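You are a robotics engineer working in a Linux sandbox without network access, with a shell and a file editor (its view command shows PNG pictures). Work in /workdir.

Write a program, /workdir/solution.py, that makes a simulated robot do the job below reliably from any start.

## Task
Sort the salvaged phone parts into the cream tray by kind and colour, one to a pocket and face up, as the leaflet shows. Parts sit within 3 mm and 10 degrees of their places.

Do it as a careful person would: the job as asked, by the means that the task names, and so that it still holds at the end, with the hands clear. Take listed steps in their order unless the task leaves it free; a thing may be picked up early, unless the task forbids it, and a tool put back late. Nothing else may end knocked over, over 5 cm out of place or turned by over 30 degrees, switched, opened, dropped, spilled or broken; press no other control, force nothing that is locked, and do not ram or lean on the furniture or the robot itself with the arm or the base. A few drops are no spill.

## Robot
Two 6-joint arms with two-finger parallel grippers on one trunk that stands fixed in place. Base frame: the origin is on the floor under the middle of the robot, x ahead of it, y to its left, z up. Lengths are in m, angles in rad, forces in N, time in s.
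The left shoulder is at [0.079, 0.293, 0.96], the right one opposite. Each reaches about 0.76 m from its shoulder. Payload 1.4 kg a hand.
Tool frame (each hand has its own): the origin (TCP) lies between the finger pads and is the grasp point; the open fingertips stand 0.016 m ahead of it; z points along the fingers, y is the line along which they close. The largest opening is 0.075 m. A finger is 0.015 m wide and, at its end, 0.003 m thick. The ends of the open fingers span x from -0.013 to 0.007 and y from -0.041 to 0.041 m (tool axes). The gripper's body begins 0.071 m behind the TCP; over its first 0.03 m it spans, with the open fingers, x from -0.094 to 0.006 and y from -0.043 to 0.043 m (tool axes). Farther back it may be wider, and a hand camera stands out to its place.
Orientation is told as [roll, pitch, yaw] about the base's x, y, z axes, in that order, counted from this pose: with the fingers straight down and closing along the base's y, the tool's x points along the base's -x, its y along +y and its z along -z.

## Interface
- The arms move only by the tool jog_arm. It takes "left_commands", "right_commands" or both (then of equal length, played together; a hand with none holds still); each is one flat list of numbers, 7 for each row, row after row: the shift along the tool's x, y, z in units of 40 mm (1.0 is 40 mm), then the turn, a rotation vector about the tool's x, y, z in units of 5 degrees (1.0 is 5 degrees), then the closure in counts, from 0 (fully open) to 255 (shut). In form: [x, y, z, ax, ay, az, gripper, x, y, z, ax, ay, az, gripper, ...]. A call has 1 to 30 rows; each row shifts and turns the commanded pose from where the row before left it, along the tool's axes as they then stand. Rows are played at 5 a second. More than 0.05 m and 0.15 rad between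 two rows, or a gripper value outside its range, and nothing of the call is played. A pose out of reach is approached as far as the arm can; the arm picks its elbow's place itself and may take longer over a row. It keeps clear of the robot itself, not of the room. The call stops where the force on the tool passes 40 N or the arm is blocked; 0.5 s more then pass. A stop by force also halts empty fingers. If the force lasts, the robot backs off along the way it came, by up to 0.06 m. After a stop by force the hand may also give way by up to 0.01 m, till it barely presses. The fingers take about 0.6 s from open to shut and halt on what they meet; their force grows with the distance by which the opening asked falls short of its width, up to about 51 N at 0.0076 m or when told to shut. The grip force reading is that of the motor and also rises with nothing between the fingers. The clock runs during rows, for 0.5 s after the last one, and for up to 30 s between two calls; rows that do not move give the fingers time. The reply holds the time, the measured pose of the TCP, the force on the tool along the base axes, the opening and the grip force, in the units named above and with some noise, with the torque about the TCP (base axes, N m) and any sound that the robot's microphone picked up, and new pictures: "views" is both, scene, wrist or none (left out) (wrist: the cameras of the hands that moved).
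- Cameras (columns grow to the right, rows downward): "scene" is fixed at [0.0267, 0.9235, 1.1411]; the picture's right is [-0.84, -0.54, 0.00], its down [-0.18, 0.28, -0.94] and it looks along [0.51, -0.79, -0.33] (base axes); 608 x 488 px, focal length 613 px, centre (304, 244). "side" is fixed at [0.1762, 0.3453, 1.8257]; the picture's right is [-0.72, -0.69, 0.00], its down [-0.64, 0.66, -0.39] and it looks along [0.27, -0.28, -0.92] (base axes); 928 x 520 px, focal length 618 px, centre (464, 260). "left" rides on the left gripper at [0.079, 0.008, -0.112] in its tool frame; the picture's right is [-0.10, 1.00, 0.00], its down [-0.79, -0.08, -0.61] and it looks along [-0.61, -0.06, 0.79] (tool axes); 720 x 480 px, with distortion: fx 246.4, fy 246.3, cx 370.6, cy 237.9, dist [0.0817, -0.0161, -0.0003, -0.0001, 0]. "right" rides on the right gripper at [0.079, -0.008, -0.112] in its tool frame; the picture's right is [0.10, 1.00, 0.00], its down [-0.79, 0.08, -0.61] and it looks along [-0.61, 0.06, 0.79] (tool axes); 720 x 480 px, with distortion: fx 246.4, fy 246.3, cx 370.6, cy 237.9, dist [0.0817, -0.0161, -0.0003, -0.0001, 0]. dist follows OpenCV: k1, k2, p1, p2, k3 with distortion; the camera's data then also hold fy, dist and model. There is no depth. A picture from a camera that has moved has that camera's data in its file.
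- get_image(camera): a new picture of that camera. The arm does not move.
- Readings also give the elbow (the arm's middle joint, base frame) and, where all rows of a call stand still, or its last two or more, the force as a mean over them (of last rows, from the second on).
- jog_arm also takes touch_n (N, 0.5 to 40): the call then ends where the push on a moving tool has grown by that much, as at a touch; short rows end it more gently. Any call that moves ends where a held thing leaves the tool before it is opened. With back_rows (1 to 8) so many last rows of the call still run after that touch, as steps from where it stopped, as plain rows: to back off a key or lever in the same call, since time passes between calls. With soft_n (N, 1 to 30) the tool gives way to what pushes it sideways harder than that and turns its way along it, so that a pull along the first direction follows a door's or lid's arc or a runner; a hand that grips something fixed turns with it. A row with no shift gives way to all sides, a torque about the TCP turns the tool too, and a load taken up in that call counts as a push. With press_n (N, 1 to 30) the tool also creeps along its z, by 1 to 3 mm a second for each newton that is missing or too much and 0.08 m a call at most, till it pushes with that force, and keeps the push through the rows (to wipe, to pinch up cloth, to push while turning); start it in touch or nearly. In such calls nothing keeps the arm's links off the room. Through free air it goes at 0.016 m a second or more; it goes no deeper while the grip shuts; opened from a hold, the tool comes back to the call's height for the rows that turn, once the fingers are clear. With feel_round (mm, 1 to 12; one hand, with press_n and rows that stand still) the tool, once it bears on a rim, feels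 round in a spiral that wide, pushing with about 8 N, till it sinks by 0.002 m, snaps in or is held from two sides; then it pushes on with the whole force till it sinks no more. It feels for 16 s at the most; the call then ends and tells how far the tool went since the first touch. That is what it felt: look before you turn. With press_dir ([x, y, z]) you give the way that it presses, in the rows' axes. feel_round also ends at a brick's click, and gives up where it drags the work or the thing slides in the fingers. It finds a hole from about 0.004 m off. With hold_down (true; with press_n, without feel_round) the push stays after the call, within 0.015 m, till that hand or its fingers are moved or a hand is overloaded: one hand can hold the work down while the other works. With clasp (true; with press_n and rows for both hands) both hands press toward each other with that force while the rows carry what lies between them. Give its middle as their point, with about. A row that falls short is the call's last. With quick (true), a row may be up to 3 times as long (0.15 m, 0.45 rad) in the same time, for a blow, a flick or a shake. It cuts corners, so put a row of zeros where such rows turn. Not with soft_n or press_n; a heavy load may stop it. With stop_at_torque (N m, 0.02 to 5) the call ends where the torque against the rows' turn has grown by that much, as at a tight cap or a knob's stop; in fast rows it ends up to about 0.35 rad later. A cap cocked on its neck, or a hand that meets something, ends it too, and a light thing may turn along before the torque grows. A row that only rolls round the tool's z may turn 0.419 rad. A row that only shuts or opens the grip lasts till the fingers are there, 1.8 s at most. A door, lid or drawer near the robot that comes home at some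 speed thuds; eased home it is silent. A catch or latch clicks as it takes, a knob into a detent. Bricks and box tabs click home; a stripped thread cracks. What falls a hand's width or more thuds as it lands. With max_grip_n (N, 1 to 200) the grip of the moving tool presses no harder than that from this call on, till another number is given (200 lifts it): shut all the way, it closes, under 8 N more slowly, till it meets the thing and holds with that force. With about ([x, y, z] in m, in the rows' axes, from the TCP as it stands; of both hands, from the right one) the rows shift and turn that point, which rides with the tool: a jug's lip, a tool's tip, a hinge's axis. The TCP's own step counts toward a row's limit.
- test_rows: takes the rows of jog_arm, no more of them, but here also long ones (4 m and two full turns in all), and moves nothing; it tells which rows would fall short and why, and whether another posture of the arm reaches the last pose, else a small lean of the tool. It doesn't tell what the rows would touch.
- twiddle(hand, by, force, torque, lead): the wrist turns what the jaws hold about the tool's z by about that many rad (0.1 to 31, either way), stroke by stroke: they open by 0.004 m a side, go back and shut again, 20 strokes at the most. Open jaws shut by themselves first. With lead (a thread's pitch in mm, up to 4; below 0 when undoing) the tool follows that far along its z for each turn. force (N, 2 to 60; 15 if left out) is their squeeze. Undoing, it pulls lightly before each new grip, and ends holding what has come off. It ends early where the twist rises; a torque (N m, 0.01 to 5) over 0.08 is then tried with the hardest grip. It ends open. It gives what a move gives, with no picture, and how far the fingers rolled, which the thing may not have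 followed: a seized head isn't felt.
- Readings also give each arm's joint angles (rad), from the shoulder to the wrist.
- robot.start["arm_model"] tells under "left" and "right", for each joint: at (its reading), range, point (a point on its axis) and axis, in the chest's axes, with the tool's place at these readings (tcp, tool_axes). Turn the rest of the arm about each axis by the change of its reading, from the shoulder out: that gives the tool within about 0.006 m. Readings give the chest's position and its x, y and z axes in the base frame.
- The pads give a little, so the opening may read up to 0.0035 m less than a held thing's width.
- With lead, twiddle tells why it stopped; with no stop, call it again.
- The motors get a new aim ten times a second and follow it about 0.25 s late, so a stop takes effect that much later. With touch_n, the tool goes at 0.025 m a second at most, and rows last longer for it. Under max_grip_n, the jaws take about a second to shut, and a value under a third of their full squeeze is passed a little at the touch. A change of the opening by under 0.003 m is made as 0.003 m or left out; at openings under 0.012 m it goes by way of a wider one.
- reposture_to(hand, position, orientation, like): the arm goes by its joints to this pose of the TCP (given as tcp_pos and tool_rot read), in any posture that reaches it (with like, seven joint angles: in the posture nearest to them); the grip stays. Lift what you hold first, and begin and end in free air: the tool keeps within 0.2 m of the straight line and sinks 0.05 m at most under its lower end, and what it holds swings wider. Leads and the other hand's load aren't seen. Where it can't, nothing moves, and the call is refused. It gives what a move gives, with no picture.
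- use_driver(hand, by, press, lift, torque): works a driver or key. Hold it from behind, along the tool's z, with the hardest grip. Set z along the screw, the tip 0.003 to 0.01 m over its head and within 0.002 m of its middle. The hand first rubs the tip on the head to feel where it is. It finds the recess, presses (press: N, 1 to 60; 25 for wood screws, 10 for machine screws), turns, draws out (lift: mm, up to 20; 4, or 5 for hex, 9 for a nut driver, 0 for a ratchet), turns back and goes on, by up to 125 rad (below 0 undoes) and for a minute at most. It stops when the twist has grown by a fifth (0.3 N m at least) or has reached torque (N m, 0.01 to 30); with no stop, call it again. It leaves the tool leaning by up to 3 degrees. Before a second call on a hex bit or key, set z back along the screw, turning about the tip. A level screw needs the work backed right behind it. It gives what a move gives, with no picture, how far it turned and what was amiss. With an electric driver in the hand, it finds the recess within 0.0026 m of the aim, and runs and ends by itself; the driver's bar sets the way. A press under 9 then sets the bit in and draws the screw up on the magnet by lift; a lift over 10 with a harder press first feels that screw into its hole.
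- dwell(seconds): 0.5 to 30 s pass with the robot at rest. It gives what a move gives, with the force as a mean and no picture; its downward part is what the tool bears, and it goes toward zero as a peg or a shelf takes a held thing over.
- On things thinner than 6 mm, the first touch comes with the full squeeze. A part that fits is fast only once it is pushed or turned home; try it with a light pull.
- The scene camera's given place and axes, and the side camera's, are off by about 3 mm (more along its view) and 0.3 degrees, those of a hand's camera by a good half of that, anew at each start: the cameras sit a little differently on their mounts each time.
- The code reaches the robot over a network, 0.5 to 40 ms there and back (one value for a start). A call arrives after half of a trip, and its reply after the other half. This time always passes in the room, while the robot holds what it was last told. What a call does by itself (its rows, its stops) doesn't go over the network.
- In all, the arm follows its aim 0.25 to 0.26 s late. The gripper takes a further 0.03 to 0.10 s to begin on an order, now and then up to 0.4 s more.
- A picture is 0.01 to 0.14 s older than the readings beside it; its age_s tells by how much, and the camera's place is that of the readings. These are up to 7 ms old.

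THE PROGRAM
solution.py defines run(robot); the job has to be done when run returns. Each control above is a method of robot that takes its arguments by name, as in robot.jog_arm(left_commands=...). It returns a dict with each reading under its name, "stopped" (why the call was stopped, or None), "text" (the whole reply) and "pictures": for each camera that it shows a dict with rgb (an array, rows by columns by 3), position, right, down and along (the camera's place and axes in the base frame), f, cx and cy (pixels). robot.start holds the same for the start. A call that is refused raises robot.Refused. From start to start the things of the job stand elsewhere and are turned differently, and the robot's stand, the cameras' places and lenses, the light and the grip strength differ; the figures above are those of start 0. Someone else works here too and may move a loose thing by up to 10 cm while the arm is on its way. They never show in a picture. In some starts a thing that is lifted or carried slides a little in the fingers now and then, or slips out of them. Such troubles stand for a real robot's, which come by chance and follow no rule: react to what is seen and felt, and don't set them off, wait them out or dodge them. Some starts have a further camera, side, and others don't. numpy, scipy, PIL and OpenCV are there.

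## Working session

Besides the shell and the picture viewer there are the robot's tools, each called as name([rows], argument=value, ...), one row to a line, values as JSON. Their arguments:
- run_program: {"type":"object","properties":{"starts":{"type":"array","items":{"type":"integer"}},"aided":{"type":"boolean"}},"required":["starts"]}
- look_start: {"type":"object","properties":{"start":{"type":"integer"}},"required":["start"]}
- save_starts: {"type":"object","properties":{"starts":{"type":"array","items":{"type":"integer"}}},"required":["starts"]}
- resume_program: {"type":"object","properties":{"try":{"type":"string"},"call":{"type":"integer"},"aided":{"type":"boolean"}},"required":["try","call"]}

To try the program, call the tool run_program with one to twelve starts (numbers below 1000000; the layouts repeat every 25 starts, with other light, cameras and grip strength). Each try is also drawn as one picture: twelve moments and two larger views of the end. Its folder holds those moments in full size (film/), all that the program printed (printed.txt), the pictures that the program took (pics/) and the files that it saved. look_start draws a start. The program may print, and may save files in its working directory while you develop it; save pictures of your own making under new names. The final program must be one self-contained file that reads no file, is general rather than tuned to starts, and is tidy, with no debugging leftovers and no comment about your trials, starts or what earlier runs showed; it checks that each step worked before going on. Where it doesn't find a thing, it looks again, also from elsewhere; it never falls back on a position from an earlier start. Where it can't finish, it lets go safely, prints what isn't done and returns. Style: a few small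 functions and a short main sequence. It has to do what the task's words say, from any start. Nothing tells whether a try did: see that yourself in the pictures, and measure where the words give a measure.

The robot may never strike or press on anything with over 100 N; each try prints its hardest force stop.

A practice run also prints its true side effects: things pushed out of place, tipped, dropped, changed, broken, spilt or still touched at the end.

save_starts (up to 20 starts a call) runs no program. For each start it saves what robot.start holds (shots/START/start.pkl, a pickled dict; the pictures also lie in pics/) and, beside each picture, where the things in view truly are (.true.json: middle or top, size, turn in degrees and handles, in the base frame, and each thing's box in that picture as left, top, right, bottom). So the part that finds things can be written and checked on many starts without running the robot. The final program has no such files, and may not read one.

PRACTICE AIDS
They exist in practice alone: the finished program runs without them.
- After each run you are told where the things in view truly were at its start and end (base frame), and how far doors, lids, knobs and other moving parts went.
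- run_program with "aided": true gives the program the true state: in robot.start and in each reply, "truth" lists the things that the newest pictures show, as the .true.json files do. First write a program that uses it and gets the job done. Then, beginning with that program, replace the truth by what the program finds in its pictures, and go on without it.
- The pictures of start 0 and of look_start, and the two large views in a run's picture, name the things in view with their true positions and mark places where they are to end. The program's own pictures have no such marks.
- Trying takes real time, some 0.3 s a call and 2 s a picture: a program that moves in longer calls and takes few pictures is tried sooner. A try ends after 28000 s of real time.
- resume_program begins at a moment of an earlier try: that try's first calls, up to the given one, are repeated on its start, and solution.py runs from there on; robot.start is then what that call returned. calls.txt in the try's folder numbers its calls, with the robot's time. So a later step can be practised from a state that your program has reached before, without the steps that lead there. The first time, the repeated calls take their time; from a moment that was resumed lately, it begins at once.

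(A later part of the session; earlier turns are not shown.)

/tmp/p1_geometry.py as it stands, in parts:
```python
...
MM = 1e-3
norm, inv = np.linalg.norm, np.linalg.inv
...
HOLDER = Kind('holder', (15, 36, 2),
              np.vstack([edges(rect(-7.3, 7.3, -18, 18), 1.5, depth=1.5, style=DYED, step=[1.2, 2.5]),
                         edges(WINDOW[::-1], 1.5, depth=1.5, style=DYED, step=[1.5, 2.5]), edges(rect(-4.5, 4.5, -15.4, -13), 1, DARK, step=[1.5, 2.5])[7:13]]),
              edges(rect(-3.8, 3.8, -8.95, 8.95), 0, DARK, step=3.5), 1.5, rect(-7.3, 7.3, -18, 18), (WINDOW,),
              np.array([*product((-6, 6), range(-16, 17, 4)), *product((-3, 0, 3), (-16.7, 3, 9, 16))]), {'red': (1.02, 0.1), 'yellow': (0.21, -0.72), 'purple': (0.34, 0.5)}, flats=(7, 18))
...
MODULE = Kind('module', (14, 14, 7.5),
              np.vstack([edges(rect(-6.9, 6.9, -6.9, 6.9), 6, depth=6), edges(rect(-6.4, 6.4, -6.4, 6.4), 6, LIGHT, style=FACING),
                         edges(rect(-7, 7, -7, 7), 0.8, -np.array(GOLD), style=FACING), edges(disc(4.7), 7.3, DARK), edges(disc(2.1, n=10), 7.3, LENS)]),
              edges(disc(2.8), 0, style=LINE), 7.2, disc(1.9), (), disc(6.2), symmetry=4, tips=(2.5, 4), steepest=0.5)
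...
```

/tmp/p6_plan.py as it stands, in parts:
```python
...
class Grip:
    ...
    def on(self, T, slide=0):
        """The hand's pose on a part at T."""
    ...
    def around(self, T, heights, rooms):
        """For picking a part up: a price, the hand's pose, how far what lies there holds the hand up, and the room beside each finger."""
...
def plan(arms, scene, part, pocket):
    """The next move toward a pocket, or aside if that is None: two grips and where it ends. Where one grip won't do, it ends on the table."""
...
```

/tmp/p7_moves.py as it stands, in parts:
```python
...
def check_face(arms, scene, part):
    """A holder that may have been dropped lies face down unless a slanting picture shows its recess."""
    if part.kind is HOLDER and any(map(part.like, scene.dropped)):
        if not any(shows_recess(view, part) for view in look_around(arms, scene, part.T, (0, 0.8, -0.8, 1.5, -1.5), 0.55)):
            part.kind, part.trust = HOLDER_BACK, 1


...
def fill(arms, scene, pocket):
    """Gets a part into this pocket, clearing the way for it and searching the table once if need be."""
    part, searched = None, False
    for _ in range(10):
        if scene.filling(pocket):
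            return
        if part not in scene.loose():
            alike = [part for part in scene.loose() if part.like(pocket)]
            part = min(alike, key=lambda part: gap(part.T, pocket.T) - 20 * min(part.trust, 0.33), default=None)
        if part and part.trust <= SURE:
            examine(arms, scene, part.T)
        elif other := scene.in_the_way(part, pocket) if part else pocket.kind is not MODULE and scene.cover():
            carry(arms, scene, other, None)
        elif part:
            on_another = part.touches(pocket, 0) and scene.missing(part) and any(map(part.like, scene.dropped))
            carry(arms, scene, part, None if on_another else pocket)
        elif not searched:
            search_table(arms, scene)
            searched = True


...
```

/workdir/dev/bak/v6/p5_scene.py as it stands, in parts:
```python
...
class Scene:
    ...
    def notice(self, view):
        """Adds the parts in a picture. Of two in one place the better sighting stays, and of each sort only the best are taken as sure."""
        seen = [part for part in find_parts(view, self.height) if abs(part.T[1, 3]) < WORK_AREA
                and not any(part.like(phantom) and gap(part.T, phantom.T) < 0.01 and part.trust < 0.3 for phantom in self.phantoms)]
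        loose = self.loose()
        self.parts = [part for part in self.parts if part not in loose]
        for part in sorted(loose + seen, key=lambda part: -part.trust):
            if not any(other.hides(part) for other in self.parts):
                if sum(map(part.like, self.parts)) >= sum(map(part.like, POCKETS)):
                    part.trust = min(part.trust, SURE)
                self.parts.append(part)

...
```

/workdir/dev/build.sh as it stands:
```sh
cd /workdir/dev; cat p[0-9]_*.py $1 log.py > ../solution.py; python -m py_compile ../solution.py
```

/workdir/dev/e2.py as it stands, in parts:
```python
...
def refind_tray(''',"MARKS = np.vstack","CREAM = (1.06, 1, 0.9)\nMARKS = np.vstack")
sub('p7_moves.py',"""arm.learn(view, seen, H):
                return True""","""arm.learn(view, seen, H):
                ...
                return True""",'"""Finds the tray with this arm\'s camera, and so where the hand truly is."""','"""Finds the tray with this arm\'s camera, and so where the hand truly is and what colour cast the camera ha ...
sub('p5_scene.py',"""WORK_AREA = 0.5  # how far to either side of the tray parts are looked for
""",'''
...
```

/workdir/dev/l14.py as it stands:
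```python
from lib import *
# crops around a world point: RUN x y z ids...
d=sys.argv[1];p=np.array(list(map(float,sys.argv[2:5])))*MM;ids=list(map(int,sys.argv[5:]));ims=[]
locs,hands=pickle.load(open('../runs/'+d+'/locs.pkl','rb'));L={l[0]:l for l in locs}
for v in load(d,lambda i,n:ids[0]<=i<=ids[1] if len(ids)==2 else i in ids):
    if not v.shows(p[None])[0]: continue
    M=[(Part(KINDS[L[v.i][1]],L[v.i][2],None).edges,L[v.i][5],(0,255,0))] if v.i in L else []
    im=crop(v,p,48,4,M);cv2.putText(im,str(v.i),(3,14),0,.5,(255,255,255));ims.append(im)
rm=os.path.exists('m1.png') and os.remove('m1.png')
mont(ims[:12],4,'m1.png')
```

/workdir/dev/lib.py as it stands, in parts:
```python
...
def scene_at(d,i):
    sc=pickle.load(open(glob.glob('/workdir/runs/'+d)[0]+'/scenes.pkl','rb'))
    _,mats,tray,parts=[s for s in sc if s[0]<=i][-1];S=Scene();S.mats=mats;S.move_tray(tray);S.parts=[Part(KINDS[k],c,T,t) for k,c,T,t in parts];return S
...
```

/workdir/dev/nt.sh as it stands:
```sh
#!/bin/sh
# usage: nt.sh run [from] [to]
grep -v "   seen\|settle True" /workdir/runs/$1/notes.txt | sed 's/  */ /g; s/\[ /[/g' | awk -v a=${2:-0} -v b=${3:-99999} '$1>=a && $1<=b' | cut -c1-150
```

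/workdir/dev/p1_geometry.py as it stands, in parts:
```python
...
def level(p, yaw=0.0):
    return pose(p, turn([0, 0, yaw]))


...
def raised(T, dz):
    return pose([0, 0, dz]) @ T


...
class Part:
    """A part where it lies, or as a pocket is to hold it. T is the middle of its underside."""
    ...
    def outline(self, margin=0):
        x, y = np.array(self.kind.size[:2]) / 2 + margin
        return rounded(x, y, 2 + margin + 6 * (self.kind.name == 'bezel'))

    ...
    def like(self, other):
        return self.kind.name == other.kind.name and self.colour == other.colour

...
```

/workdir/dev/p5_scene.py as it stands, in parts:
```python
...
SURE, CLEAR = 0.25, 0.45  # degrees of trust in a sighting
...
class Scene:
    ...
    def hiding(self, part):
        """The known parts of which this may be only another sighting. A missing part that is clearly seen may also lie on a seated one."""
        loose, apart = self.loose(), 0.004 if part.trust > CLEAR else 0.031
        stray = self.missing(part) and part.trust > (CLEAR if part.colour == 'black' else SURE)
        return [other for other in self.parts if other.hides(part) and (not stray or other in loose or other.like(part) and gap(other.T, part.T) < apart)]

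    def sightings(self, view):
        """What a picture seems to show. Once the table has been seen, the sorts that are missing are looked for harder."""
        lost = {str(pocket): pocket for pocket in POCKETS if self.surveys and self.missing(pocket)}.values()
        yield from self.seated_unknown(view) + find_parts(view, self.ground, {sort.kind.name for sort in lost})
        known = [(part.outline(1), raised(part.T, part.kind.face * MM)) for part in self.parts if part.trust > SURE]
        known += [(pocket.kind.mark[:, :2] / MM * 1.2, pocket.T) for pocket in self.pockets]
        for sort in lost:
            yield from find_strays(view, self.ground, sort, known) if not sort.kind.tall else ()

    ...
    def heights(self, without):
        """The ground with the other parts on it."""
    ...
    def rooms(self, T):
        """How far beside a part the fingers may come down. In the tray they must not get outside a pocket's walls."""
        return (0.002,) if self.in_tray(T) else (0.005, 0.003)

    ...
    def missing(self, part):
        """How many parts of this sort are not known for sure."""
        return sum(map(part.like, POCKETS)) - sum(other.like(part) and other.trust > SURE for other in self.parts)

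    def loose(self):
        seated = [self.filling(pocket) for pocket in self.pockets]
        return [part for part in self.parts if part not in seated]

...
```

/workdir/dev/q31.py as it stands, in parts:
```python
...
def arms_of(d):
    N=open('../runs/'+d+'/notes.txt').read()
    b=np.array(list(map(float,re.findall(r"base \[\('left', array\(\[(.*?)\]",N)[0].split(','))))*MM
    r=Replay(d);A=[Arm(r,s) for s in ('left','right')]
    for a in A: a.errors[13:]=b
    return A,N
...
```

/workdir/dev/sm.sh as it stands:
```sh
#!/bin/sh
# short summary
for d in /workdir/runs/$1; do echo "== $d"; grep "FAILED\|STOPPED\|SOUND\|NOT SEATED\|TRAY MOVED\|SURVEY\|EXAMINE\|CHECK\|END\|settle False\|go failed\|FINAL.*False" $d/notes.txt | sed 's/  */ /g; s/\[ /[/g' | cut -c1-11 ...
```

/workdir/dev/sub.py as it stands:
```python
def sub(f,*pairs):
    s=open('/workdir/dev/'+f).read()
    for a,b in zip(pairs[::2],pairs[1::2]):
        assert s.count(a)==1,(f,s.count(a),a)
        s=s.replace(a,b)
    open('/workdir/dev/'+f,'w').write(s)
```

```bash
cd /workdir/dev; python - <<'E'
from sub import sub
sub('p5_scene.py',"stray = self.missing(part) and part.trust","stray = self.lost(part) and part.trust",
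"if self.surveys and self.missing(pocket)}.values()","if self.surveys and self.lost(pocket)}.values()",
"""        known = [(part.outline(1), raised(part.T, part.kind.face * MM)) for part in self.parts if part.trust > SURE]
""","""        loose = self.loose()
        known = [(part.outline(1), raised(part.T, part.kind.face * MM)) for part in self.parts if part.trust > CLEAR or part not in loose]
""",
'''    def loose(self):''','''    def was_dropped(self, part):
        return any(map(part.like, self.dropped))

    def lost(self, part):
        """Whether a part of this sort is missing, or has not been seen clearly since it was dropped."""
        return self.missing(part) or self.was_dropped(part) and any(other.like(part) and SURE < other.trust < CLEAR for other in self.loose())

    def loose(self):''')
sub('p7_moves.py',"if part.kind is HOLDER and any(map(part.like, scene.dropped)):","if part.kind is HOLDER and scene.was_dropped(part):",
"scene.missing(part) and any(map(part.like, scene.dropped))","scene.missing(part) and scene.was_dropped(part)")
E
export OMP_NUM_THREADS=1 OPENBLAS_NUM_THREADS=1; time python q34.py > d1.txt; diff <(sed 's/ [0-9]*s missing/ missing/' d0.txt) <(sed 's/ [0-9]*s missing/ missing/' d1.txt)
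```

```text
10a11
>       board black [-5.1 59.8  7.8] yaw -1.59 tilt 1.1 trust 0.16
26c27,28
< 036_start76 1347-1353 bezel at [-63.2 178.5] missing 1
---
> 036_start76 1347-1353 bezel at [-63.2 178.5] missing 0
>       bezel black [-50.8 175.4   5. ] yaw -0.01 tilt 49.7 trust 0.68
46c48
<       board black [ 67.8 -15.6   3. ] yaw 0.04 tilt 0.7 trust 0.59
---
>       board black [ 67.6 -15.7   3.1] yaw 0.03 tilt 0.8 trust 0.51
54c56,57
< 036_start91 831-837 purple holder at [-26.8 -98.3] missing 1
---
> 036_start91 831-837 purple holder at [-26.8 -98.3] missing 0
>       holder purple [-24.1 -99.8   1.9] yaw -0.01 tilt 13.5 trust 0.49
56a60
>       holder purple [-25.1 -99.5   2. ] yaw -0.01 tilt 14.0 trust 0.49
57a62
>       holder purple [-25.2 -99.2   3.3] yaw -0.11 tilt 0.6 trust 0.65
78c83,84
<       board black [ 35.  -97.3   1.2] yaw -0.10 tilt 30.2 trust 0.35
---
>       board_back black [ -5.8 -93.9   3.3] yaw -2.81 tilt 0.8 trust 0.50
>       board black [ 35.  -97.3   1.2] yaw -0.10 tilt 30.2 trust 0.25
84c90
<       board black [-100.6   -5.4    7.3] yaw -0.06 tilt 27.9 trust 0.44
---
>       board black [-99.5  -5.5   5.9] yaw -0.07 tilt 27.7 trust 0.45
100c106,107
< 036_start99 1265-1271 blue board at [-71.7  81.8] missing 1
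---
> 036_start99 1265-1271 blue board at [-71.7  81.8] missing 0
>       board blue [-63.1  82.6   6.1] yaw -0.04 tilt 3.5 trust 0.41
real	3m51.474s
user	7m21.047s
sys	0m5.840s
```

```bash
cd /workdir/dev; cat > q36.py <<'E'
from q31 import *
# how pickable is a part dropped anywhere in/around the tray?
d='036_start99';A,N=arms_of(d);S=scene_at(d,1189);S.parts=[p for p in S.parts if p not in S.loose()]
print(len(S.parts))
def test(kind,T):
    part=Part(kind,'black',T);S.parts.append(part)
    try:
        a,b,e=plan(A,S,part,None)
        if a is None: return 'none'
        pr,H,lift,room=a.around(part.T,S.heights(part),S.rooms(part.T))
        return (a.arm.side,round(np.degrees(a.lean)),a.quarter,'price',round(pr,2),'slide',round(norm((H-a.on(part.T))[:3,3])*1e3),'lift',round(lift*1e3,1))
    finally: S.parts.remove(part)
for x,y,yaw in ((-95.6,150.5,.27),(-95,153,0),(-93,151,.78),(-7.5,151.8,1.04),(-7.5,153,0),(-95,115,0),(-94,115,.5),(10,153,0),(10,84,0),(-95,84,0),(95,153,0),(95,-153,0),(-95,-153,0),(95,50,0),(93,50,.78)):
    print(x,y,yaw,test(MODULE,S.tray@level([x*MM,y*MM,0],yaw)))
E
python q36.py
```

```text
18
-95.6 150.5 0.27 ('left', 0, 3, 'price', np.float64(10.2), 'slide', 0, 'lift', np.float64(7.5))
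-95 153 0 ('left', 0, 0, 'price', np.float64(10.2), 'slide', 0, 'lift', np.float64(7.5))
-93 151 0.78 ('left', 16, 3, 'price', np.float64(0.75), 'slide', 3, 'lift', 0.0)
-7.5 151.8 1.04 ('left', 32, 0, 'price', np.float64(0.6), 'slide', 0, 'lift', np.float64(1.5))
-7.5 153 0 ('left', 22, 3, 'price', np.float64(0.46), 'slide', 0, 'lift', np.float64(0.1))
-95 115 0 ('left', 8, 0, 'price', np.float64(0.45), 'slide', 0, 'lift', 0.0)
-94 115 0.5 ('left', 22, 0, 'price', np.float64(0.45), 'slide', 0, 'lift', 0.0)
10 153 0 ('left', 0, 1, 'price', np.float64(8.0), 'slide', 0, 'lift', np.float64(5.5))
10 84 0 ('left', 22, 0, 'price', np.float64(8.41), 'slide', 0, 'lift', np.float64(5.9))
-95 84 0 ('left', 0, 0, 'price', np.float64(8.0), 'slide', 0, 'lift', np.float64(5.5))
95 153 0 ('left', 32, 0, 'price', np.float64(10.78), 'slide', 0, 'lift', np.float64(8.0))
95 -153 0 ('right', 32, 0, 'price', np.float64(10.78), 'slide', 0, 'lift', np.float64(8.0))
-95 -153 0 ('right', 0, 1, 'price', np.float64(10.2), 'slide', 0, 'lift', np.float64(7.5))
95 50 0 ('left', 36, 0, 'price', np.float64(0.45), 'slide', 0, 'lift', 0.0)
93 50 0.78 ('left', 36, 3, 'price', np.float64(0.53), 'slide', 0, 'lift', np.float64(0.8))
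```

```bash
cd /workdir/dev; sh build.sh; mkdir -p bak/v13; cp p[0-9]_*.py bak/v13/; grep -c DROP ../solution.py
```

```text
0
```

run_program(starts=[124,126,100,102,103,104,105,106])

```text
start 124: the program ran to its end; ended at 1353 s after 844 calls; force stops 0; side effects: none; picture: runs/037_start124/film.png
truly, at the start (base frame, m): charge port board middle [0.576, -0.383, 0.732], turned 81.0 degrees; charge port board middle [0.641, -0.381, 0.732], turned -104.0 degrees; charge port board middle [0.565, 0.374, 0.732], turned 102.0 degrees; charge port board middle [0.628, 0.376, 0.732], turned 103.0 degrees; charge port board middle [0.573, 0.282, 0.732], turned -82.0 degrees; charge port board middle [0.442, 0.369, 0.732], turned -94.0 degrees; dual sim holder middle [0.509, -0.293, 0.731], turned -89.0 degrees; dual sim holder middle [0.576, -0.291, 0.731], turned 93.0 degrees; dual sim holder middle [0.514, -0.387, 0.731], turned 90.0 degrees; dual sim holder middle [0.384, 0.368, 0.731], turned -109.0 degrees; dual sim holder middle [0.639, -0.288, 0.731], turned -98.0 degrees; dual sim holder middle [0.629, 0.284, 0.731], turned 77.0 degrees; camera bezel middle [0.391, -0.299, 0.731], turned -106.0 degrees; camera module middle [0.602, 0.394, 0.727], turned 106.0 degrees; camera bezel middle [0.391, -0.391, 0.731], turned -75.0 degrees; camera module middle [0.492, -0.369, 0.73], turned 154.0 degrees
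truly, at the end (base frame, m): charge port board middle [0.577, 0.11, 0.729], turned -91.0 degrees; charge port board middle [0.616, 0.11, 0.729], turned -91.0 degrees; charge port board middle [0.577, 0.009, 0.729], turned -90.0 degrees; charge port board middle [0.615, 0.009, 0.729], turned -91.0 degrees; charge port board middle [0.617, -0.09, 0.729], turned -90.0 degrees; charge port board middle [0.577, -0.091, 0.729], turned -90.0 degrees; dual sim holder middle [0.522, -0.055, 0.728], turned -88.0 degrees; dual sim holder middle [0.522, -0.115, 0.728], turned -91.0 degrees; dual sim holder middle [0.486, -0.055, 0.728], turned -90.0 degrees; dual sim holder middle [0.487, -0.114, 0.728], turned -90.0 degrees; dual sim holder middle [0.452, -0.055, 0.728], turned -89.0 degrees; dual sim holder middle [0.452, -0.115, 0.728], turned -92.0 degrees; camera bezel middle [0.461, 0.052, 0.728], turned -90.0 degrees; camera module middle [0.513, 0.106, 0.731], turned 90.0 degrees; camera bezel middle [0.462, 0.007, 0.728], turned -88.0 degrees; camera module middle [0.461, 0.108, 0.731], turned -179.0 degrees
Trouble with a module: the fingers missed it.
Trouble with a module: the fingers missed it.
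Trouble with a module: the fingers missed it.
Trouble with a module: the fingers missed it.
Trouble with a module: the fingers missed it.
Trouble with a module: the fingers missed it.
All parts are in their pockets.

start 126: the program ran to its end; ended at 1087 s after 712 calls; force stops 0; side effects: none; picture: runs/037_start126/film.png
truly, at the start (base frame, m): charge port board middle [0.571, -0.363, 0.732], turned 66.0 degrees; charge port board middle [0.635, -0.377, 0.732], turned -119.0 degrees; charge port board middle [0.545, 0.338, 0.732], turned 100.0 degrees; charge port board middle [0.607, 0.338, 0.732], turned 101.0 degrees; charge port board middle [0.549, 0.246, 0.732], turned -84.0 degrees; charge port board middle [0.422, 0.338, 0.732], turned -96.0 degrees; dual sim holder middle [0.53, -0.259, 0.731], turned -104.0 degrees; dual sim holder middle [0.596, -0.274, 0.731], turned 78.0 degrees; dual sim holder middle [0.511, -0.351, 0.731], turned 75.0 degrees; dual sim holder middle [0.363, 0.338, 0.731], turned -111.0 degrees; dual sim holder middle [0.657, -0.287, 0.731], turned -113.0 degrees; dual sim holder middle [0.605, 0.246, 0.731], turned 75.0 degrees; camera bezel middle [0.415, -0.234, 0.731], turned -121.0 degrees; camera module middle [0.387, 0.188, 0.726], turned -65.0 degrees; camera bezel middle [0.39, -0.323, 0.731], turned -90.0 degrees; camera module middle [0.477, -0.365, 0.727], turned 30.0 degrees
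truly, at the end (base frame, m): charge port board middle [0.616, 0.11, 0.729], turned -92.0 degrees; charge port board middle [0.577, 0.11, 0.729], turned -92.0 degrees; charge port board middle [0.577, 0.01, 0.729], turned -90.0 degrees; charge port board middle [0.616, 0.01, 0.729], turned -90.0 degrees; charge port board middle [0.617, -0.09, 0.729], turned -90.0 degrees; charge port board middle [0.578, -0.09, 0.729], turned -90.0 degrees; dual sim holder middle [0.522, -0.055, 0.728], turned -89.0 degrees; dual sim holder middle [0.521, -0.114, 0.728], turned -89.0 degrees; dual sim holder middle [0.487, -0.055, 0.728], turned -89.0 degrees; dual sim holder middle [0.487, -0.114, 0.728], turned -89.0 degrees; dual sim holder middle [0.452, -0.055, 0.728], turned -91.0 degrees; dual sim holder middle [0.452, -0.114, 0.728], turned -90.0 degrees; camera bezel middle [0.461, 0.053, 0.728], turned -91.0 degrees; camera module middle [0.513, 0.145, 0.731], turned 0.0 degrees; camera bezel middle [0.461, 0.007, 0.728], turned -91.0 degrees; camera module middle [0.462, 0.107, 0.731], turned 90.0 degrees
Trouble with a yellow holder: it is in its pocket after all.
Trouble with a module: the fingers missed it.
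All parts are in their pockets.

start 100: the program ran to its end; ended at 1129 s after 709 calls; force stops 0; side effects: none; picture: runs/037_start100/film.png
truly, at the start (base frame, m): charge port board middle [0.572, -0.245, 0.732], turned 81.0 degrees; charge port board middle [0.637, -0.241, 0.732], turned -103.0 degrees; charge port board middle [0.596, 0.468, 0.732], turned 106.0 degrees; charge port board middle [0.658, 0.474, 0.732], turned 106.0 degrees; charge port board middle [0.609, 0.378, 0.732], turned -79.0 degrees; charge port board middle [0.473, 0.456, 0.732], turned -91.0 degrees; dual sim holder middle [0.504, -0.156, 0.731], turned -89.0 degrees; dual sim holder middle [0.571, -0.152, 0.731], turned 94.0 degrees; dual sim holder middle [0.51, -0.249, 0.731], turned 91.0 degrees; dual sim holder middle [0.415, 0.451, 0.731], turned -105.0 degrees; dual sim holder middle [0.634, -0.149, 0.731], turned -98.0 degrees; dual sim holder middle [0.664, 0.383, 0.731], turned 80.0 degrees; camera bezel middle [0.386, -0.163, 0.731], turned -105.0 degrees; camera module middle [0.347, 0.237, 0.724], turned -137.0 degrees; camera bezel middle [0.387, -0.255, 0.731], turned -75.0 degrees; camera module middle [0.349, 0.106, 0.724], turned 101.0 degrees
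truly, at the end (base frame, m): charge port board middle [0.577, 0.21, 0.729], turned -91.0 degrees; charge port board middle [0.615, 0.209, 0.729], turned -89.0 degrees; charge port board middle [0.616, 0.109, 0.729], turned -93.0 degrees; charge port board middle [0.577, 0.11, 0.729], turned -89.0 degrees; charge port board middle [0.616, 0.009, 0.729], turned -91.0 degrees; charge port board middle [0.577, 0.01, 0.729], turned -93.0 degrees; dual sim holder middle [0.522, 0.045, 0.728], turned -89.0 degrees; dual sim holder middle [0.521, -0.014, 0.728], turned -91.0 degrees; dual sim holder middle [0.486, 0.044, 0.728], turned -92.0 degrees; dual sim holder middle [0.487, -0.015, 0.728], turned -88.0 degrees; dual sim holder middle [0.452, 0.045, 0.728], turned -89.0 degrees; dual sim holder middle [0.452, -0.014, 0.728], turned -91.0 degrees; camera bezel middle [0.462, 0.153, 0.728], turned 0.0 degrees; camera module middle [0.511, 0.207, 0.731], turned -89.0 degrees; camera bezel middle [0.462, 0.107, 0.728], turned -2.0 degrees; camera bezel middle [0.512, 0.153, 0.728], turned -90.0 degrees
Trouble with a green board: it did not get there.
Trouble with a yellow holder: it slipped.
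All parts are in their pockets.

start 102: the program ran to its end; ended at 1195 s after 749 calls; force stops 0; side effects: none; picture: runs/037_start102/film.png
truly, at the start (base frame, m): charge port board middle [0.53, -0.329, 0.732], turned 84.0 degrees; charge port board middle [0.595, -0.323, 0.732], turned -101.0 degrees; charge port board middle [0.532, 0.406, 0.732], turned 99.0 degrees; charge port board middle [0.595, 0.404, 0.732], turned 100.0 degrees; charge port board middle [0.534, 0.314, 0.732], turned -85.0 degrees; charge port board middle [0.409, 0.408, 0.732], turned -97.0 degrees; dual sim holder middle [0.459, -0.243, 0.731], turned -87.0 degrees; dual sim holder middle [0.526, -0.237, 0.731], turned 96.0 degrees; dual sim holder middle [0.469, -0.336, 0.731], turned 93.0 degrees; dual sim holder middle [0.351, 0.409, 0.731], turned -112.0 degrees; dual sim holder middle [0.588, -0.231, 0.731], turned -95.0 degrees; dual sim holder middle [0.59, 0.312, 0.731], turned 74.0 degrees; camera bezel middle [0.342, -0.254, 0.731], turned -103.0 degrees; camera module middle [0.458, 0.478, 0.724], turned 172.0 degrees; camera bezel middle [0.345, -0.346, 0.731], turned -73.0 degrees; camera module middle [0.388, -0.396, 0.726], turned 177.0 degrees
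truly, at the end (base frame, m): charge port board middle [0.527, 0.16, 0.729], turned -87.0 degrees; charge port board middle [0.566, 0.16, 0.729], turned -90.0 degrees; charge port board middle [0.528, 0.059, 0.729], turned -91.0 degrees; charge port board middle [0.566, 0.06, 0.729], turned -92.0 degrees; charge port board middle [0.566, -0.04, 0.729], turned -89.0 degrees; charge port board middle [0.528, -0.04, 0.729], turned -91.0 degrees; dual sim holder middle [0.472, -0.064, 0.728], turned -90.0 degrees; dual sim holder middle [0.472, -0.005, 0.728], turned -92.0 degrees; dual sim holder middle [0.437, -0.005, 0.728], turned -89.0 degrees; dual sim holder middle [0.437, -0.064, 0.728], turned -91.0 degrees; dual sim holder middle [0.401, -0.005, 0.728], turned -90.0 degrees; dual sim holder middle [0.402, -0.064, 0.728], turned -91.0 degrees; camera bezel middle [0.411, 0.102, 0.728], turned -1.0 degrees; camera module middle [0.41, 0.156, 0.731], turned -180.0 degrees; camera bezel middle [0.412, 0.057, 0.728], turned 5.0 degrees; camera module middle [0.411, 0.194, 0.731], turned 1.0 degrees
Trouble with a green board: it is not there.
Trouble with a green board: it is not there.
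All parts are in their pockets.

start 103: the program ran to its end; ended at 1195 s after 798 calls; force stops 0; side effects: none; picture: runs/037_start103/film.png
truly, at the start (base frame, m): charge port board middle [0.569, -0.235, 0.732], turned 81.0 degrees; charge port board middle [0.634, -0.232, 0.732], turned -103.0 degrees; charge port board middle [0.597, 0.449, 0.732], turned 95.0 degrees; charge port board middle [0.659, 0.443, 0.732], turned 96.0 degrees; charge port board middle [0.593, 0.357, 0.732], turned -89.0 degrees; charge port board middle [0.474, 0.459, 0.732], turned -101.0 degrees; dual sim holder middle [0.501, -0.146, 0.731], turned -89.0 degrees; dual sim holder middle [0.568, -0.143, 0.731], turned 94.0 degrees; dual sim holder middle [0.507, -0.24, 0.731], turned 91.0 degrees; dual sim holder middle [0.416, 0.465, 0.731], turned -116.0 degrees; dual sim holder middle [0.631, -0.139, 0.731], turned -98.0 degrees; dual sim holder middle [0.648, 0.352, 0.731], turned 70.0 degrees; camera bezel middle [0.383, -0.153, 0.731], turned -105.0 degrees; camera module middle [0.356, 0.113, 0.724], turned -147.0 degrees; camera bezel middle [0.384, -0.245, 0.731], turned -75.0 degrees; camera module middle [0.515, -0.339, 0.724], turned 147.0 degrees
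truly, at the end (base frame, m): charge port board middle [0.577, 0.21, 0.729], turned -90.0 degrees; charge port board middle [0.616, 0.21, 0.729], turned -91.0 degrees; charge port board middle [0.577, 0.111, 0.729], turned -91.0 degrees; charge port board middle [0.616, 0.11, 0.729], turned -90.0 degrees; charge port board middle [0.616, 0.01, 0.729], turned -88.0 degrees; charge port board middle [0.578, 0.009, 0.729], turned -91.0 degrees; dual sim holder middle [0.522, 0.045, 0.728], turned -91.0 degrees; dual sim holder middle [0.522, -0.014, 0.728], turned -88.0 degrees; dual sim holder middle [0.487, 0.045, 0.728], turned -89.0 degrees; dual sim holder middle [0.487, -0.013, 0.728], turned -88.0 degrees; dual sim holder middle [0.451, 0.045, 0.728], turned -91.0 degrees; dual sim holder middle [0.452, -0.014, 0.728], turned -89.0 degrees; camera bezel middle [0.461, 0.153, 0.728], turned -94.0 degrees; camera module middle [0.512, 0.207, 0.731], turned -91.0 degrees; camera bezel middle [0.461, 0.109, 0.73], turned -5.0 degrees; camera module middle [0.46, 0.208, 0.731], turned -91.0 degrees
Trouble with a red holder: the hand did not settle.
Trouble with a bezel: it is in its pocket after all.
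All parts are in their pockets.

start 104: the program ran to its end; ended at 1051 s after 704 calls; force stops 0; side effects: none; picture: runs/037_start104/film.png
truly, at the start (base frame, m): charge port board middle [0.492, -0.302, 0.732], turned 78.0 degrees; charge port board middle [0.557, -0.303, 0.732], turned -107.0 degrees; charge port board middle [0.545, 0.417, 0.732], turned 102.0 degrees; charge port board middle [0.608, 0.419, 0.732], turned 103.0 degrees; charge port board middle [0.553, 0.326, 0.732], turned -82.0 degrees; charge port board middle [0.422, 0.412, 0.732], turned -94.0 degrees; dual sim holder middle [0.43, -0.21, 0.731], turned -92.0 degrees; dual sim holder middle [0.497, -0.21, 0.731], turned 91.0 degrees; dual sim holder middle [0.43, -0.303, 0.731], turned 87.0 degrees; dual sim holder middle [0.364, 0.41, 0.731], turned -109.0 degrees; dual sim holder middle [0.56, -0.21, 0.731], turned -101.0 degrees; dual sim holder middle [0.609, 0.327, 0.731], turned 77.0 degrees; camera bezel middle [0.312, -0.21, 0.731], turned -108.0 degrees; camera module middle [0.259, 0.433, 0.724], turned 19.0 degrees; camera bezel middle [0.307, -0.301, 0.731], turned -78.0 degrees; camera module middle [0.715, -0.222, 0.724], turned 130.0 degrees
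truly, at the end (base frame, m): charge port board middle [0.443, 0.169, 0.729], turned -110.0 degrees; charge port board middle [0.48, 0.156, 0.729], turned -110.0 degrees; charge port board middle [0.446, 0.061, 0.729], turned -109.0 degrees; charge port board middle [0.41, 0.075, 0.729], turned -113.0 degrees; charge port board middle [0.412, -0.032, 0.729], turned -110.0 degrees; charge port board middle [0.376, -0.019, 0.729], turned -111.0 degrees; dual sim holder middle [0.316, -0.024, 0.728], turned -111.0 degrees; dual sim holder middle [0.335, 0.033, 0.728], turned -110.0 degrees; dual sim holder middle [0.302, 0.044, 0.728], turned -107.0 degrees; dual sim holder middle [0.283, -0.012, 0.728], turned -109.0 degrees; dual sim holder middle [0.269, 0.055, 0.728], turned -111.0 degrees; dual sim holder middle [0.25, 0.0, 0.728], turned -108.0 degrees; camera bezel middle [0.315, 0.154, 0.728], turned -110.0 degrees; camera module middle [0.346, 0.241, 0.731], turned -112.0 degrees; camera bezel middle [0.298, 0.11, 0.728], turned -110.0 degrees; camera module middle [0.332, 0.205, 0.731], turned -109.0 degrees
Trouble with a module: no grip reaches it.
All parts are in their pockets.

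start 105: the program ran to its end; ended at 960 s after 635 calls; force stops 0; side effects: none; picture: runs/037_start105/film.png
truly, at the start (base frame, m): charge port board middle [0.554, -0.275, 0.732], turned 77.0 degrees; charge port board middle [0.619, -0.276, 0.732], turned -107.0 degrees; charge port board middle [0.566, 0.428, 0.732], turned 102.0 degrees; charge port board middle [0.629, 0.429, 0.732], turned 102.0 degrees; charge port board middle [0.572, 0.336, 0.732], turned -83.0 degrees; charge port board middle [0.443, 0.425, 0.732], turned -95.0 degrees; dual sim holder middle [0.492, -0.182, 0.731], turned -93.0 degrees; dual sim holder middle [0.56, -0.183, 0.731], turned 90.0 degrees; dual sim holder middle [0.492, -0.276, 0.731], turned 87.0 degrees; dual sim holder middle [0.385, 0.424, 0.731], turned -110.0 degrees; dual sim holder middle [0.623, -0.184, 0.731], turned -102.0 degrees; dual sim holder middle [0.628, 0.337, 0.731], turned 76.0 degrees; camera bezel middle [0.375, -0.181, 0.731], turned -109.0 degrees; camera module middle [0.551, 0.394, 0.727], turned 122.0 degrees; camera bezel middle [0.369, -0.273, 0.731], turned -79.0 degrees; camera module middle [0.295, -0.002, 0.724], turned -12.0 degrees
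truly, at the end (base frame, m): charge port board middle [0.565, 0.16, 0.729], turned -89.0 degrees; charge port board middle [0.527, 0.16, 0.729], turned -91.0 degrees; charge port board middle [0.566, 0.059, 0.729], turned -90.0 degrees; charge port board middle [0.527, 0.059, 0.729], turned -89.0 degrees; charge port board middle [0.566, -0.04, 0.729], turned -90.0 degrees; charge port board middle [0.528, -0.04, 0.729], turned -90.0 degrees; dual sim holder middle [0.472, -0.005, 0.728], turned -91.0 degrees; dual sim holder middle [0.472, -0.065, 0.728], turned -90.0 degrees; dual sim holder middle [0.437, -0.005, 0.728], turned -89.0 degrees; dual sim holder middle [0.437, -0.065, 0.728], turned -89.0 degrees; dual sim holder middle [0.402, -0.005, 0.728], turned -92.0 degrees; dual sim holder middle [0.402, -0.065, 0.728], turned -91.0 degrees; camera bezel middle [0.412, 0.102, 0.728], turned 1.0 degrees; camera module middle [0.412, 0.195, 0.731], turned 89.0 degrees; camera bezel middle [0.411, 0.057, 0.728], turned -91.0 degrees; camera module middle [0.463, 0.157, 0.731], turned 89.0 degrees
All parts are in their pockets.

start 106: the program ran to its end; ended at 1155 s after 766 calls; force stops 0; side effects: none; picture: runs/037_start106/film.png
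truly, at the start (base frame, m): charge port board middle [0.566, -0.267, 0.732], turned 67.0 degrees; charge port board middle [0.629, -0.28, 0.732], turned -118.0 degrees; charge port board middle [0.598, 0.448, 0.732], turned 96.0 degrees; charge port board middle [0.66, 0.443, 0.732], turned 97.0 degrees; charge port board middle [0.595, 0.356, 0.732], turned -88.0 degrees; charge port board middle [0.475, 0.456, 0.732], turned -100.0 degrees; dual sim holder middle [0.522, -0.164, 0.731], turned -103.0 degrees; dual sim holder middle [0.588, -0.177, 0.731], turned 80.0 degrees; dual sim holder middle [0.505, -0.256, 0.731], turned 76.0 degrees; dual sim holder middle [0.417, 0.461, 0.731], turned -115.0 degrees; dual sim holder middle [0.65, -0.189, 0.731], turned -112.0 degrees; dual sim holder middle [0.651, 0.351, 0.731], turned 70.0 degrees; camera bezel middle [0.406, -0.141, 0.731], turned -119.0 degrees; camera module middle [0.496, 0.399, 0.727], turned 82.0 degrees; camera bezel middle [0.384, -0.231, 0.731], turned -89.0 degrees; camera module middle [0.564, -0.129, 0.727], turned 147.0 degrees
truly, at the end (base frame, m): charge port board middle [0.616, 0.21, 0.729], turned -90.0 degrees; charge port board middle [0.578, 0.21, 0.729], turned -91.0 degrees; charge port board middle [0.577, 0.11, 0.729], turned -90.0 degrees; charge port board middle [0.616, 0.11, 0.729], turned -91.0 degrees; charge port board middle [0.615, 0.01, 0.729], turned -90.0 degrees; charge port board middle [0.576, 0.01, 0.729], turned -91.0 degrees; dual sim holder middle [0.522, 0.044, 0.728], turned -89.0 degrees; dual sim holder middle [0.522, -0.014, 0.728], turned -90.0 degrees; dual sim holder middle [0.487, 0.045, 0.728], turned -91.0 degrees; dual sim holder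 middle [0.488, -0.014, 0.728], turned -90.0 degrees; dual sim holder middle [0.452, 0.045, 0.728], turned -91.0 degrees; dual sim holder middle [0.452, -0.015, 0.728], turned -90.0 degrees; camera bezel middle [0.461, 0.153, 0.728], turned -89.0 degrees; camera module middle [0.462, 0.244, 0.731], turned 90.0 degrees; camera bezel middle [0.46, 0.107, 0.728], turned 1.0 degrees; camera module middle [0.461, 0.206, 0.731], turned 178.0 degrees
Trouble with a black board: it slipped.
Trouble with a red holder: it is not there.
Trouble with a bezel: it is in its pocket after all.
All parts are in their pockets.
```

```bash
cd /workdir/dev; ./sm.sh '037*' 45
```

```text
== /workdir/runs/037_start100
3 SURVEY left
29 SURVEY right
159 STOPPED stopped in row 27 (left hand): the held thing left the tool; the commanded pose is now the measure
159 go failed False [-0.3 -1.5 -2.7 -0.8 1.5 -7.5]
159 FAILED it did not get there
161 EXAMINE [82.5 -1.6 0. ]
357 STOPPED stopped in row 6 (left hand): the held thing left the tool; the commanded pose is now the measured
357 go failed False [2.5 -2. 2.6 -6.3 -8.9 -3.4]
357 FAILED it slipped
359 EXAMINE [-151.9 -47.2 0. ]
564 LIES bezel [-4. -0.2 0.7 90.2 80.2 1542.1] NOT SEATED
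689 CHECK
709 END 783 s
== /workdir/runs/037_start102
3 SURVEY left
29 SURVEY right
117 TRAY MOVED [-7.4 1.1 0. 0. 0. 1.8]
120 TRAY MOVED [-7.1 -0.1 0. 0. 0. 1.7]
127 TRAY MOVED [-0.4 0. 0. 0. 0. 0.7]
199 FAILED it is not there
199 EXAMINE [-157.3 -8. -7.1]
207 FAILED it is not there
207 EXAMINE [-157.3 -8. -7.5]
433 TRAY MOVED [-0.2 -2.4 0. 0. 0. 3. ]
467 TRAY MOVED [-0.7 1. 0. 0. 0. 0.7]
672 SURVEY left
695 SURVEY right
735 CHECK
749 END 842 s
== /workdir/runs/037_start103
3 SURVEY left
29 SURVEY right
280 settle False 16 [0.8 0.9 1.5 -30.2 44.3 15. ]
297 settle False 16 [1.2 1.4 -1.4 -44.6 63. 7. ]
314 settle False 16 [2.5 2.2 4.7 -62.8 84.1 8.1]
331 settle False 16 [1.4 1.1 -1.3 -61.1 89. -30.7]
348 settle False 16 [4.2 3.6 6.8 -48.9 78.9 -25.1]
349 FAILED the hand did not settle
358 EXAMINE [-149.1 -41.9 -7. ]
666 LIES bezel [-0.5 3.2 0.6 19. -21.7 1477.2] NOT SEATED
670 FAILED it is in its pocket after all
778 CHECK
798 END 798 s
== /workdir/runs/037_start104
3 SURVEY left
29 SURVEY right
98 TRAY MOVED [0.3 2.2 0. 0. 0. -0.8]
103 TRAY MOVED [0.6 2.3 0. 0. 0. -0.8]
208 settle False 16 [-2.3 1.2 -1.9 -7.9 -16.5 -1.7]
280 TRAY MOVED [-1.5 3.5 0. 0. 0. -0.5]
285 TRAY MOVED [-1.2 2.7 0. 0. 0. -0.3]
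336 TRAY MOVED [1.2 7.3 0. 0. 0. -1.1]
342 TRAY MOVED [1.5 6.7 0. 0. 0. -0.2]
358 TRAY MOVED [0.2 1.8 0. 0. 0. -0.9]
386 LIES yellow holder [3.9 -0.5 1.7 20.3 -189.5 -212.7] NOT SEATED
455 TRAY MOVED [-2.4 1.9 0. 0. 0. -0.3]
458 TRAY MOVED [-2.1 1.5 0. 0. 0. -1.4]
601 LIES module [3.3 0.1 1.6 -195.8 -201.3 1621.9] NOT SEATED
639 FAILED no grip reaches it
639 EXAMINE [234.6 -281.5 -7. ]
659 TRAY MOVED [-118.8 32.3 0. 0. 0. -336. ]
665 TRAY MOVED [-117.2 28.8 0. 0. 0. -336.6]
665 LIES module [-1. 3.6 8.8 -206.4 -163.2 1356.9] NOT SEATED
668 TRAY MOVED [-114.3 34.5 0. 0. 0. -342.8]
690 CHECK
704 END 740 s
== /workdir/runs/037_start105
3 SURVEY left
29 SURVEY right
621 CHECK
635 END 666 s
== /workdir/runs/037_start106
3 SURVEY left
29 SURVEY right
246 STOPPED stopped in row 3 (left hand): the held thing left the tool; the commanded pose is now the measured
246 go failed False [0.1 0.4 -4.3 1.6 -0.4 1.8]
246 FAILED it slipped
248 EXAMINE [-62.4 351. 0. ]
277 LIES black board [2.1 -0.5 1.9 1.3 -139.2 28.1] NOT SEATED
357 FAILED it is not there
357 EXAMINE [-155. -8.7 -7.1]
574 LIES bezel [-2.7 -0.6 1.8 -6. 44.3 15.2] NOT SEATED
576 FAILED it is in its pocket after all
746 CHECK
766 END 802 s
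== /workdir/runs/037_start124
3 SURVEY left
29 SURVEY right
391 EXAMINE [-36.3 -379.9 -0.1]
480 TRAY MOVED [-0.4 -0.5 0. 0. 0. 2.4]
657 FAILED the fingers missed it
659 EXAMINE [69.9 384.3 0. ]
673 FAILED the fingers missed it
675 EXAMINE [71.9 386.6 0. ]
691 FAILED the fingers missed it
693 EXAMINE [71.6 384. 0. ]
707 FAILED the fingers missed it
709 EXAMINE [75.8 386.8 0. ]
725 FAILED the fingers missed it
727 EXAMINE [74.7 389.9 0. ]
741 FAILED the fingers missed it
743 EXAMINE [74.5 390.2 0. ]
829 CHECK
844 END 918 s
== /workdir/runs/037_start126
3 SURVEY left
29 SURVEY right
60 TRAY MOVED [3.2 5.2 0. 0. 0. 2.8]
65 TRAY MOVED [3.8 4.9 0. 0. 0. 1.6]
77 TRAY MOVED [0. -0. 0. 0. 0. 4.]
316 TRAY MOVED [-0.5 -2.8 0. 0. 0. 2.8]
392 LIES yellow holder [-1.5 -0.3 1.5 -12.1 -2.4 1.3] NOT SEATED
396 FAILED it is in its pocket after all
559 LIES module [1.3 -0.1 -0.1 -5.4 5.2 1787.7] NOT SEATED
582 LIES module [4. -0.1 1.6 -203.2 -200.7 1549.4] NOT SEATED
653 FAILED the fingers missed it
655 EXAMINE [-52.6 -375.5 0. ]
697 CHECK
712 END 766 s
```

```bash
cd /workdir/dev; ./nt.sh 037_start103 655 675; ./nt.sh 037_start103 776 800 | grep -v "locate.*\(board\|holder\|module\)"; python l14.py 037_start103 -68 -3 0 660 798
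```

```text
661 obs 0.5 [-0.9 0.4 -0.5]
663 obs 0.47 [-0.8 0.3 -1.7]
663 RELEASE bezel [-0. -0.1 10.1 10.6 -25.4 1587.8] tip z 5.8
666 obs 0.51 [-1.1 0.3 -1.1]
666 locate bezel black share 0.61 moved [-0.5 3.3 0.6 -110.5] z 0.6 tilt 1.5 | loc 0.51 [-1.1 0.3 -1.1] view 665
666 LIES bezel [-0.5 3.2 0.6 19. -21.7 1477.2] NOT SEATED
666 PLAN bezel [-69.1 0.2 0.6 19. -21.7 1477.2] 0.49 ('left', 16, 2, 0) to [-68.5 -3. 0. ] s 0.6
670 locate bezel black share 0.62 moved [-0.3 -2.5 -1.2 70.1] z -0.5 tilt 1.9 | loc 0.58 [-0.7 -0.1 0.3] view 669
670 FAILED it is in its pocket after all
670 PLAN module [124.1 275.6 -4. -5.1 -7.1 1239.7] 0.44 ('left', 36, 3, 3) to [-155. -45. 785.4] s 1.5
672 locate module black share 0.66 moved [0.9 1.8 0.1 21.8] z -3.9 tilt 0.4 | loc 0.59 [-1.8 -0.7 1.5] view 671
674 refind False share 0.37 0.8 s view 673
674 locate module black share 0.54 moved [-0.3 -0.1 0. -67.5] z -4.0 tilt 0.4 | loc 0.37 [-2.4 -1.1 2. ] view 673
778 obs 0.57 [0.1 -0. -0.4]
778 LIES module [-0.3 0.6 -0.1 -9.1 10.9 3128.5] seated
778 CHECK
792 votes yellow holder 1
792 locate bezel black share 0.69 moved [0.9 0.1 -0. 0.5] z -0.0 tilt 0.8 | loc 0.66 [-0.6 -0.8 0.7] view 781
792 locate bezel black share 0.74 moved [0.9 -0.3 -0.3 -4. ] z -0.3 tilt 0.1 | loc 0.64 [-0.3 -0.1 -0.8] view 783
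792 locate bezel black share 0.67 moved [0.6 -0.6 0.1 47.2] z 0.1 tilt 1.9 | loc 0.57 [-0.1 -0. 0.3] view 789
792 locate bezel black share 0.78 moved [0.8 0. 0.3 -14.1] z 0.3 tilt 1.0 | loc 0.66 [-0.6 -0.8 0.7] view 781
792 locate bezel black share 0.73 moved [1. -0.4 -0.3 3.5] z -0.3 tilt 0.5 | loc 0.64 [-0.3 -0.1 -0.8] view 783
792 locate bezel black share 0.76 moved [0.9 -0.1 -0.2 -17.7] z -0.2 tilt 0.4 | loc 0.66 [0.1 -0.1 -0.4] view 779
792 locate bezel black share 0.76 moved [-0.6 0.1 -0.1 -75. ] z -0.1 tilt 1.0 | loc 0.64 [-0.3 -0.1 -0.8] view 783
792 locate bezel black share 0.69 moved [-0.7 0.5 -0.1 -44.6] z -0.1 tilt 0.3 | loc 0.66 [0.1 -0.1 -0.4] view 779
792 locate bezel black share 0.69 moved [-0.6 0.3 -0.3 -48.8] z -0.3 tilt 0.3 | loc 0.57 [-0.1 -0. 0.3] view 789
792 locate bezel black share 0.63 moved [0.3 1.7 -0.1 -117.5] z -0.1 tilt 1.2 | loc 0.64 [-0.3 -0.1 -0.8] view 783
792 locate bezel black share 0.57 moved [0.6 0.8 -0.3 -20. ] z -0.3 tilt 1.2 | loc 0.66 [0.1 -0.1 -0.4] view 779
792 locate bezel black share 0.54 moved [1. 3.4 -0.1 -82. ] z -0.1 tilt 1.3 | loc 0.57 [-0.1 -0. 0.3] view 789
792 votes bezel 1
792 votes module 2
794 RECESS red holder True [-80.6 -5.4 59. ] view 793
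796 RECESS red holder True [-80.4 0.3 59.4] view 795
796 FINAL blue board blue board [0.2 0.3 -0.1 7. 1.8 -13.2] 0.54 True
796 FINAL blue board blue board [0.3 0.1 0. 5.4 6.7 -6.9] 0.57 True
796 FINAL green board green board [-0.4 0.5 0.1 4. 0.8 -4.6] 0.54 True
796 FINAL green board green board [0.1 0.6 0.1 8.2 6. -16.6] 0.59 True
796 FINAL black board black board [-0. 0.1 0.3 4. 4.2 37.3] 0.52 True
796 FINAL black board black board [0.4 -0.8 0.5 -0.2 6.3 -24. ] 0.6 True
796 FINAL red holder red holder [-1.1 0. 1.3 -3.1 0.2 4.7] 0.59 True
796 FINAL red holder red holder [-0.8 -0. 0.8 -12.2 6.8 45.9] 0.54 True
796 FINAL yellow holder yellow holder [-0.5 0.1 0.5 2. -14.1 8.1] 0.52 True
796 FINAL yellow holder yellow holder [-1. 0.7 0.6 -4.1 -8.1 37.1] 0.56 True
796 FINAL purple holder purple holder [-0.7 -0.5 0.2 -1.7 -4.1 -16.6] 0.5 True
796 FINAL purple holder purple holder [0.2 -0.2 0.4 6.5 -4.2 19.9] 0.62 True
796 FINAL bezel bezel [1.1 -0.1 -0.3 -1.8 3. -2.3] 0.59 True
796 FINAL bezel bezel [1. -0.2 -0.2 3.9 -5.7 1563.8] 0.55 True
796 FINAL bezel bezel [-0.8 0.3 -0.1 2.6 9.5 -72.7] 0.56 True
796 FINAL bezel bezel [-0.8 0.7 -0.5 32.2 -16.1 1547.2] 0.5 True
796 FINAL module module [0.4 -0.2 -0. 0.3 3.7 1525.4] 0.5 True
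796 FINAL module module [0.1 -0.5 0.1 -5.8 6.3 1569.4] 0.57 True
796 FINAL module module [-0.5 -1. -0. -9.3 -11. -11. ] 0.58 True
796 FINAL module module [-0.3 0.6 -0.1 -9.1 10.9 3128.5] 0.57 True
796 base [('left', array([-545.5, -111.2, -726.3]), np.float64(6.52198711295135)), ('right', array([-533.1, -108.4, -725.3]), np.float64(11.8733715303
798 END 798 s
```

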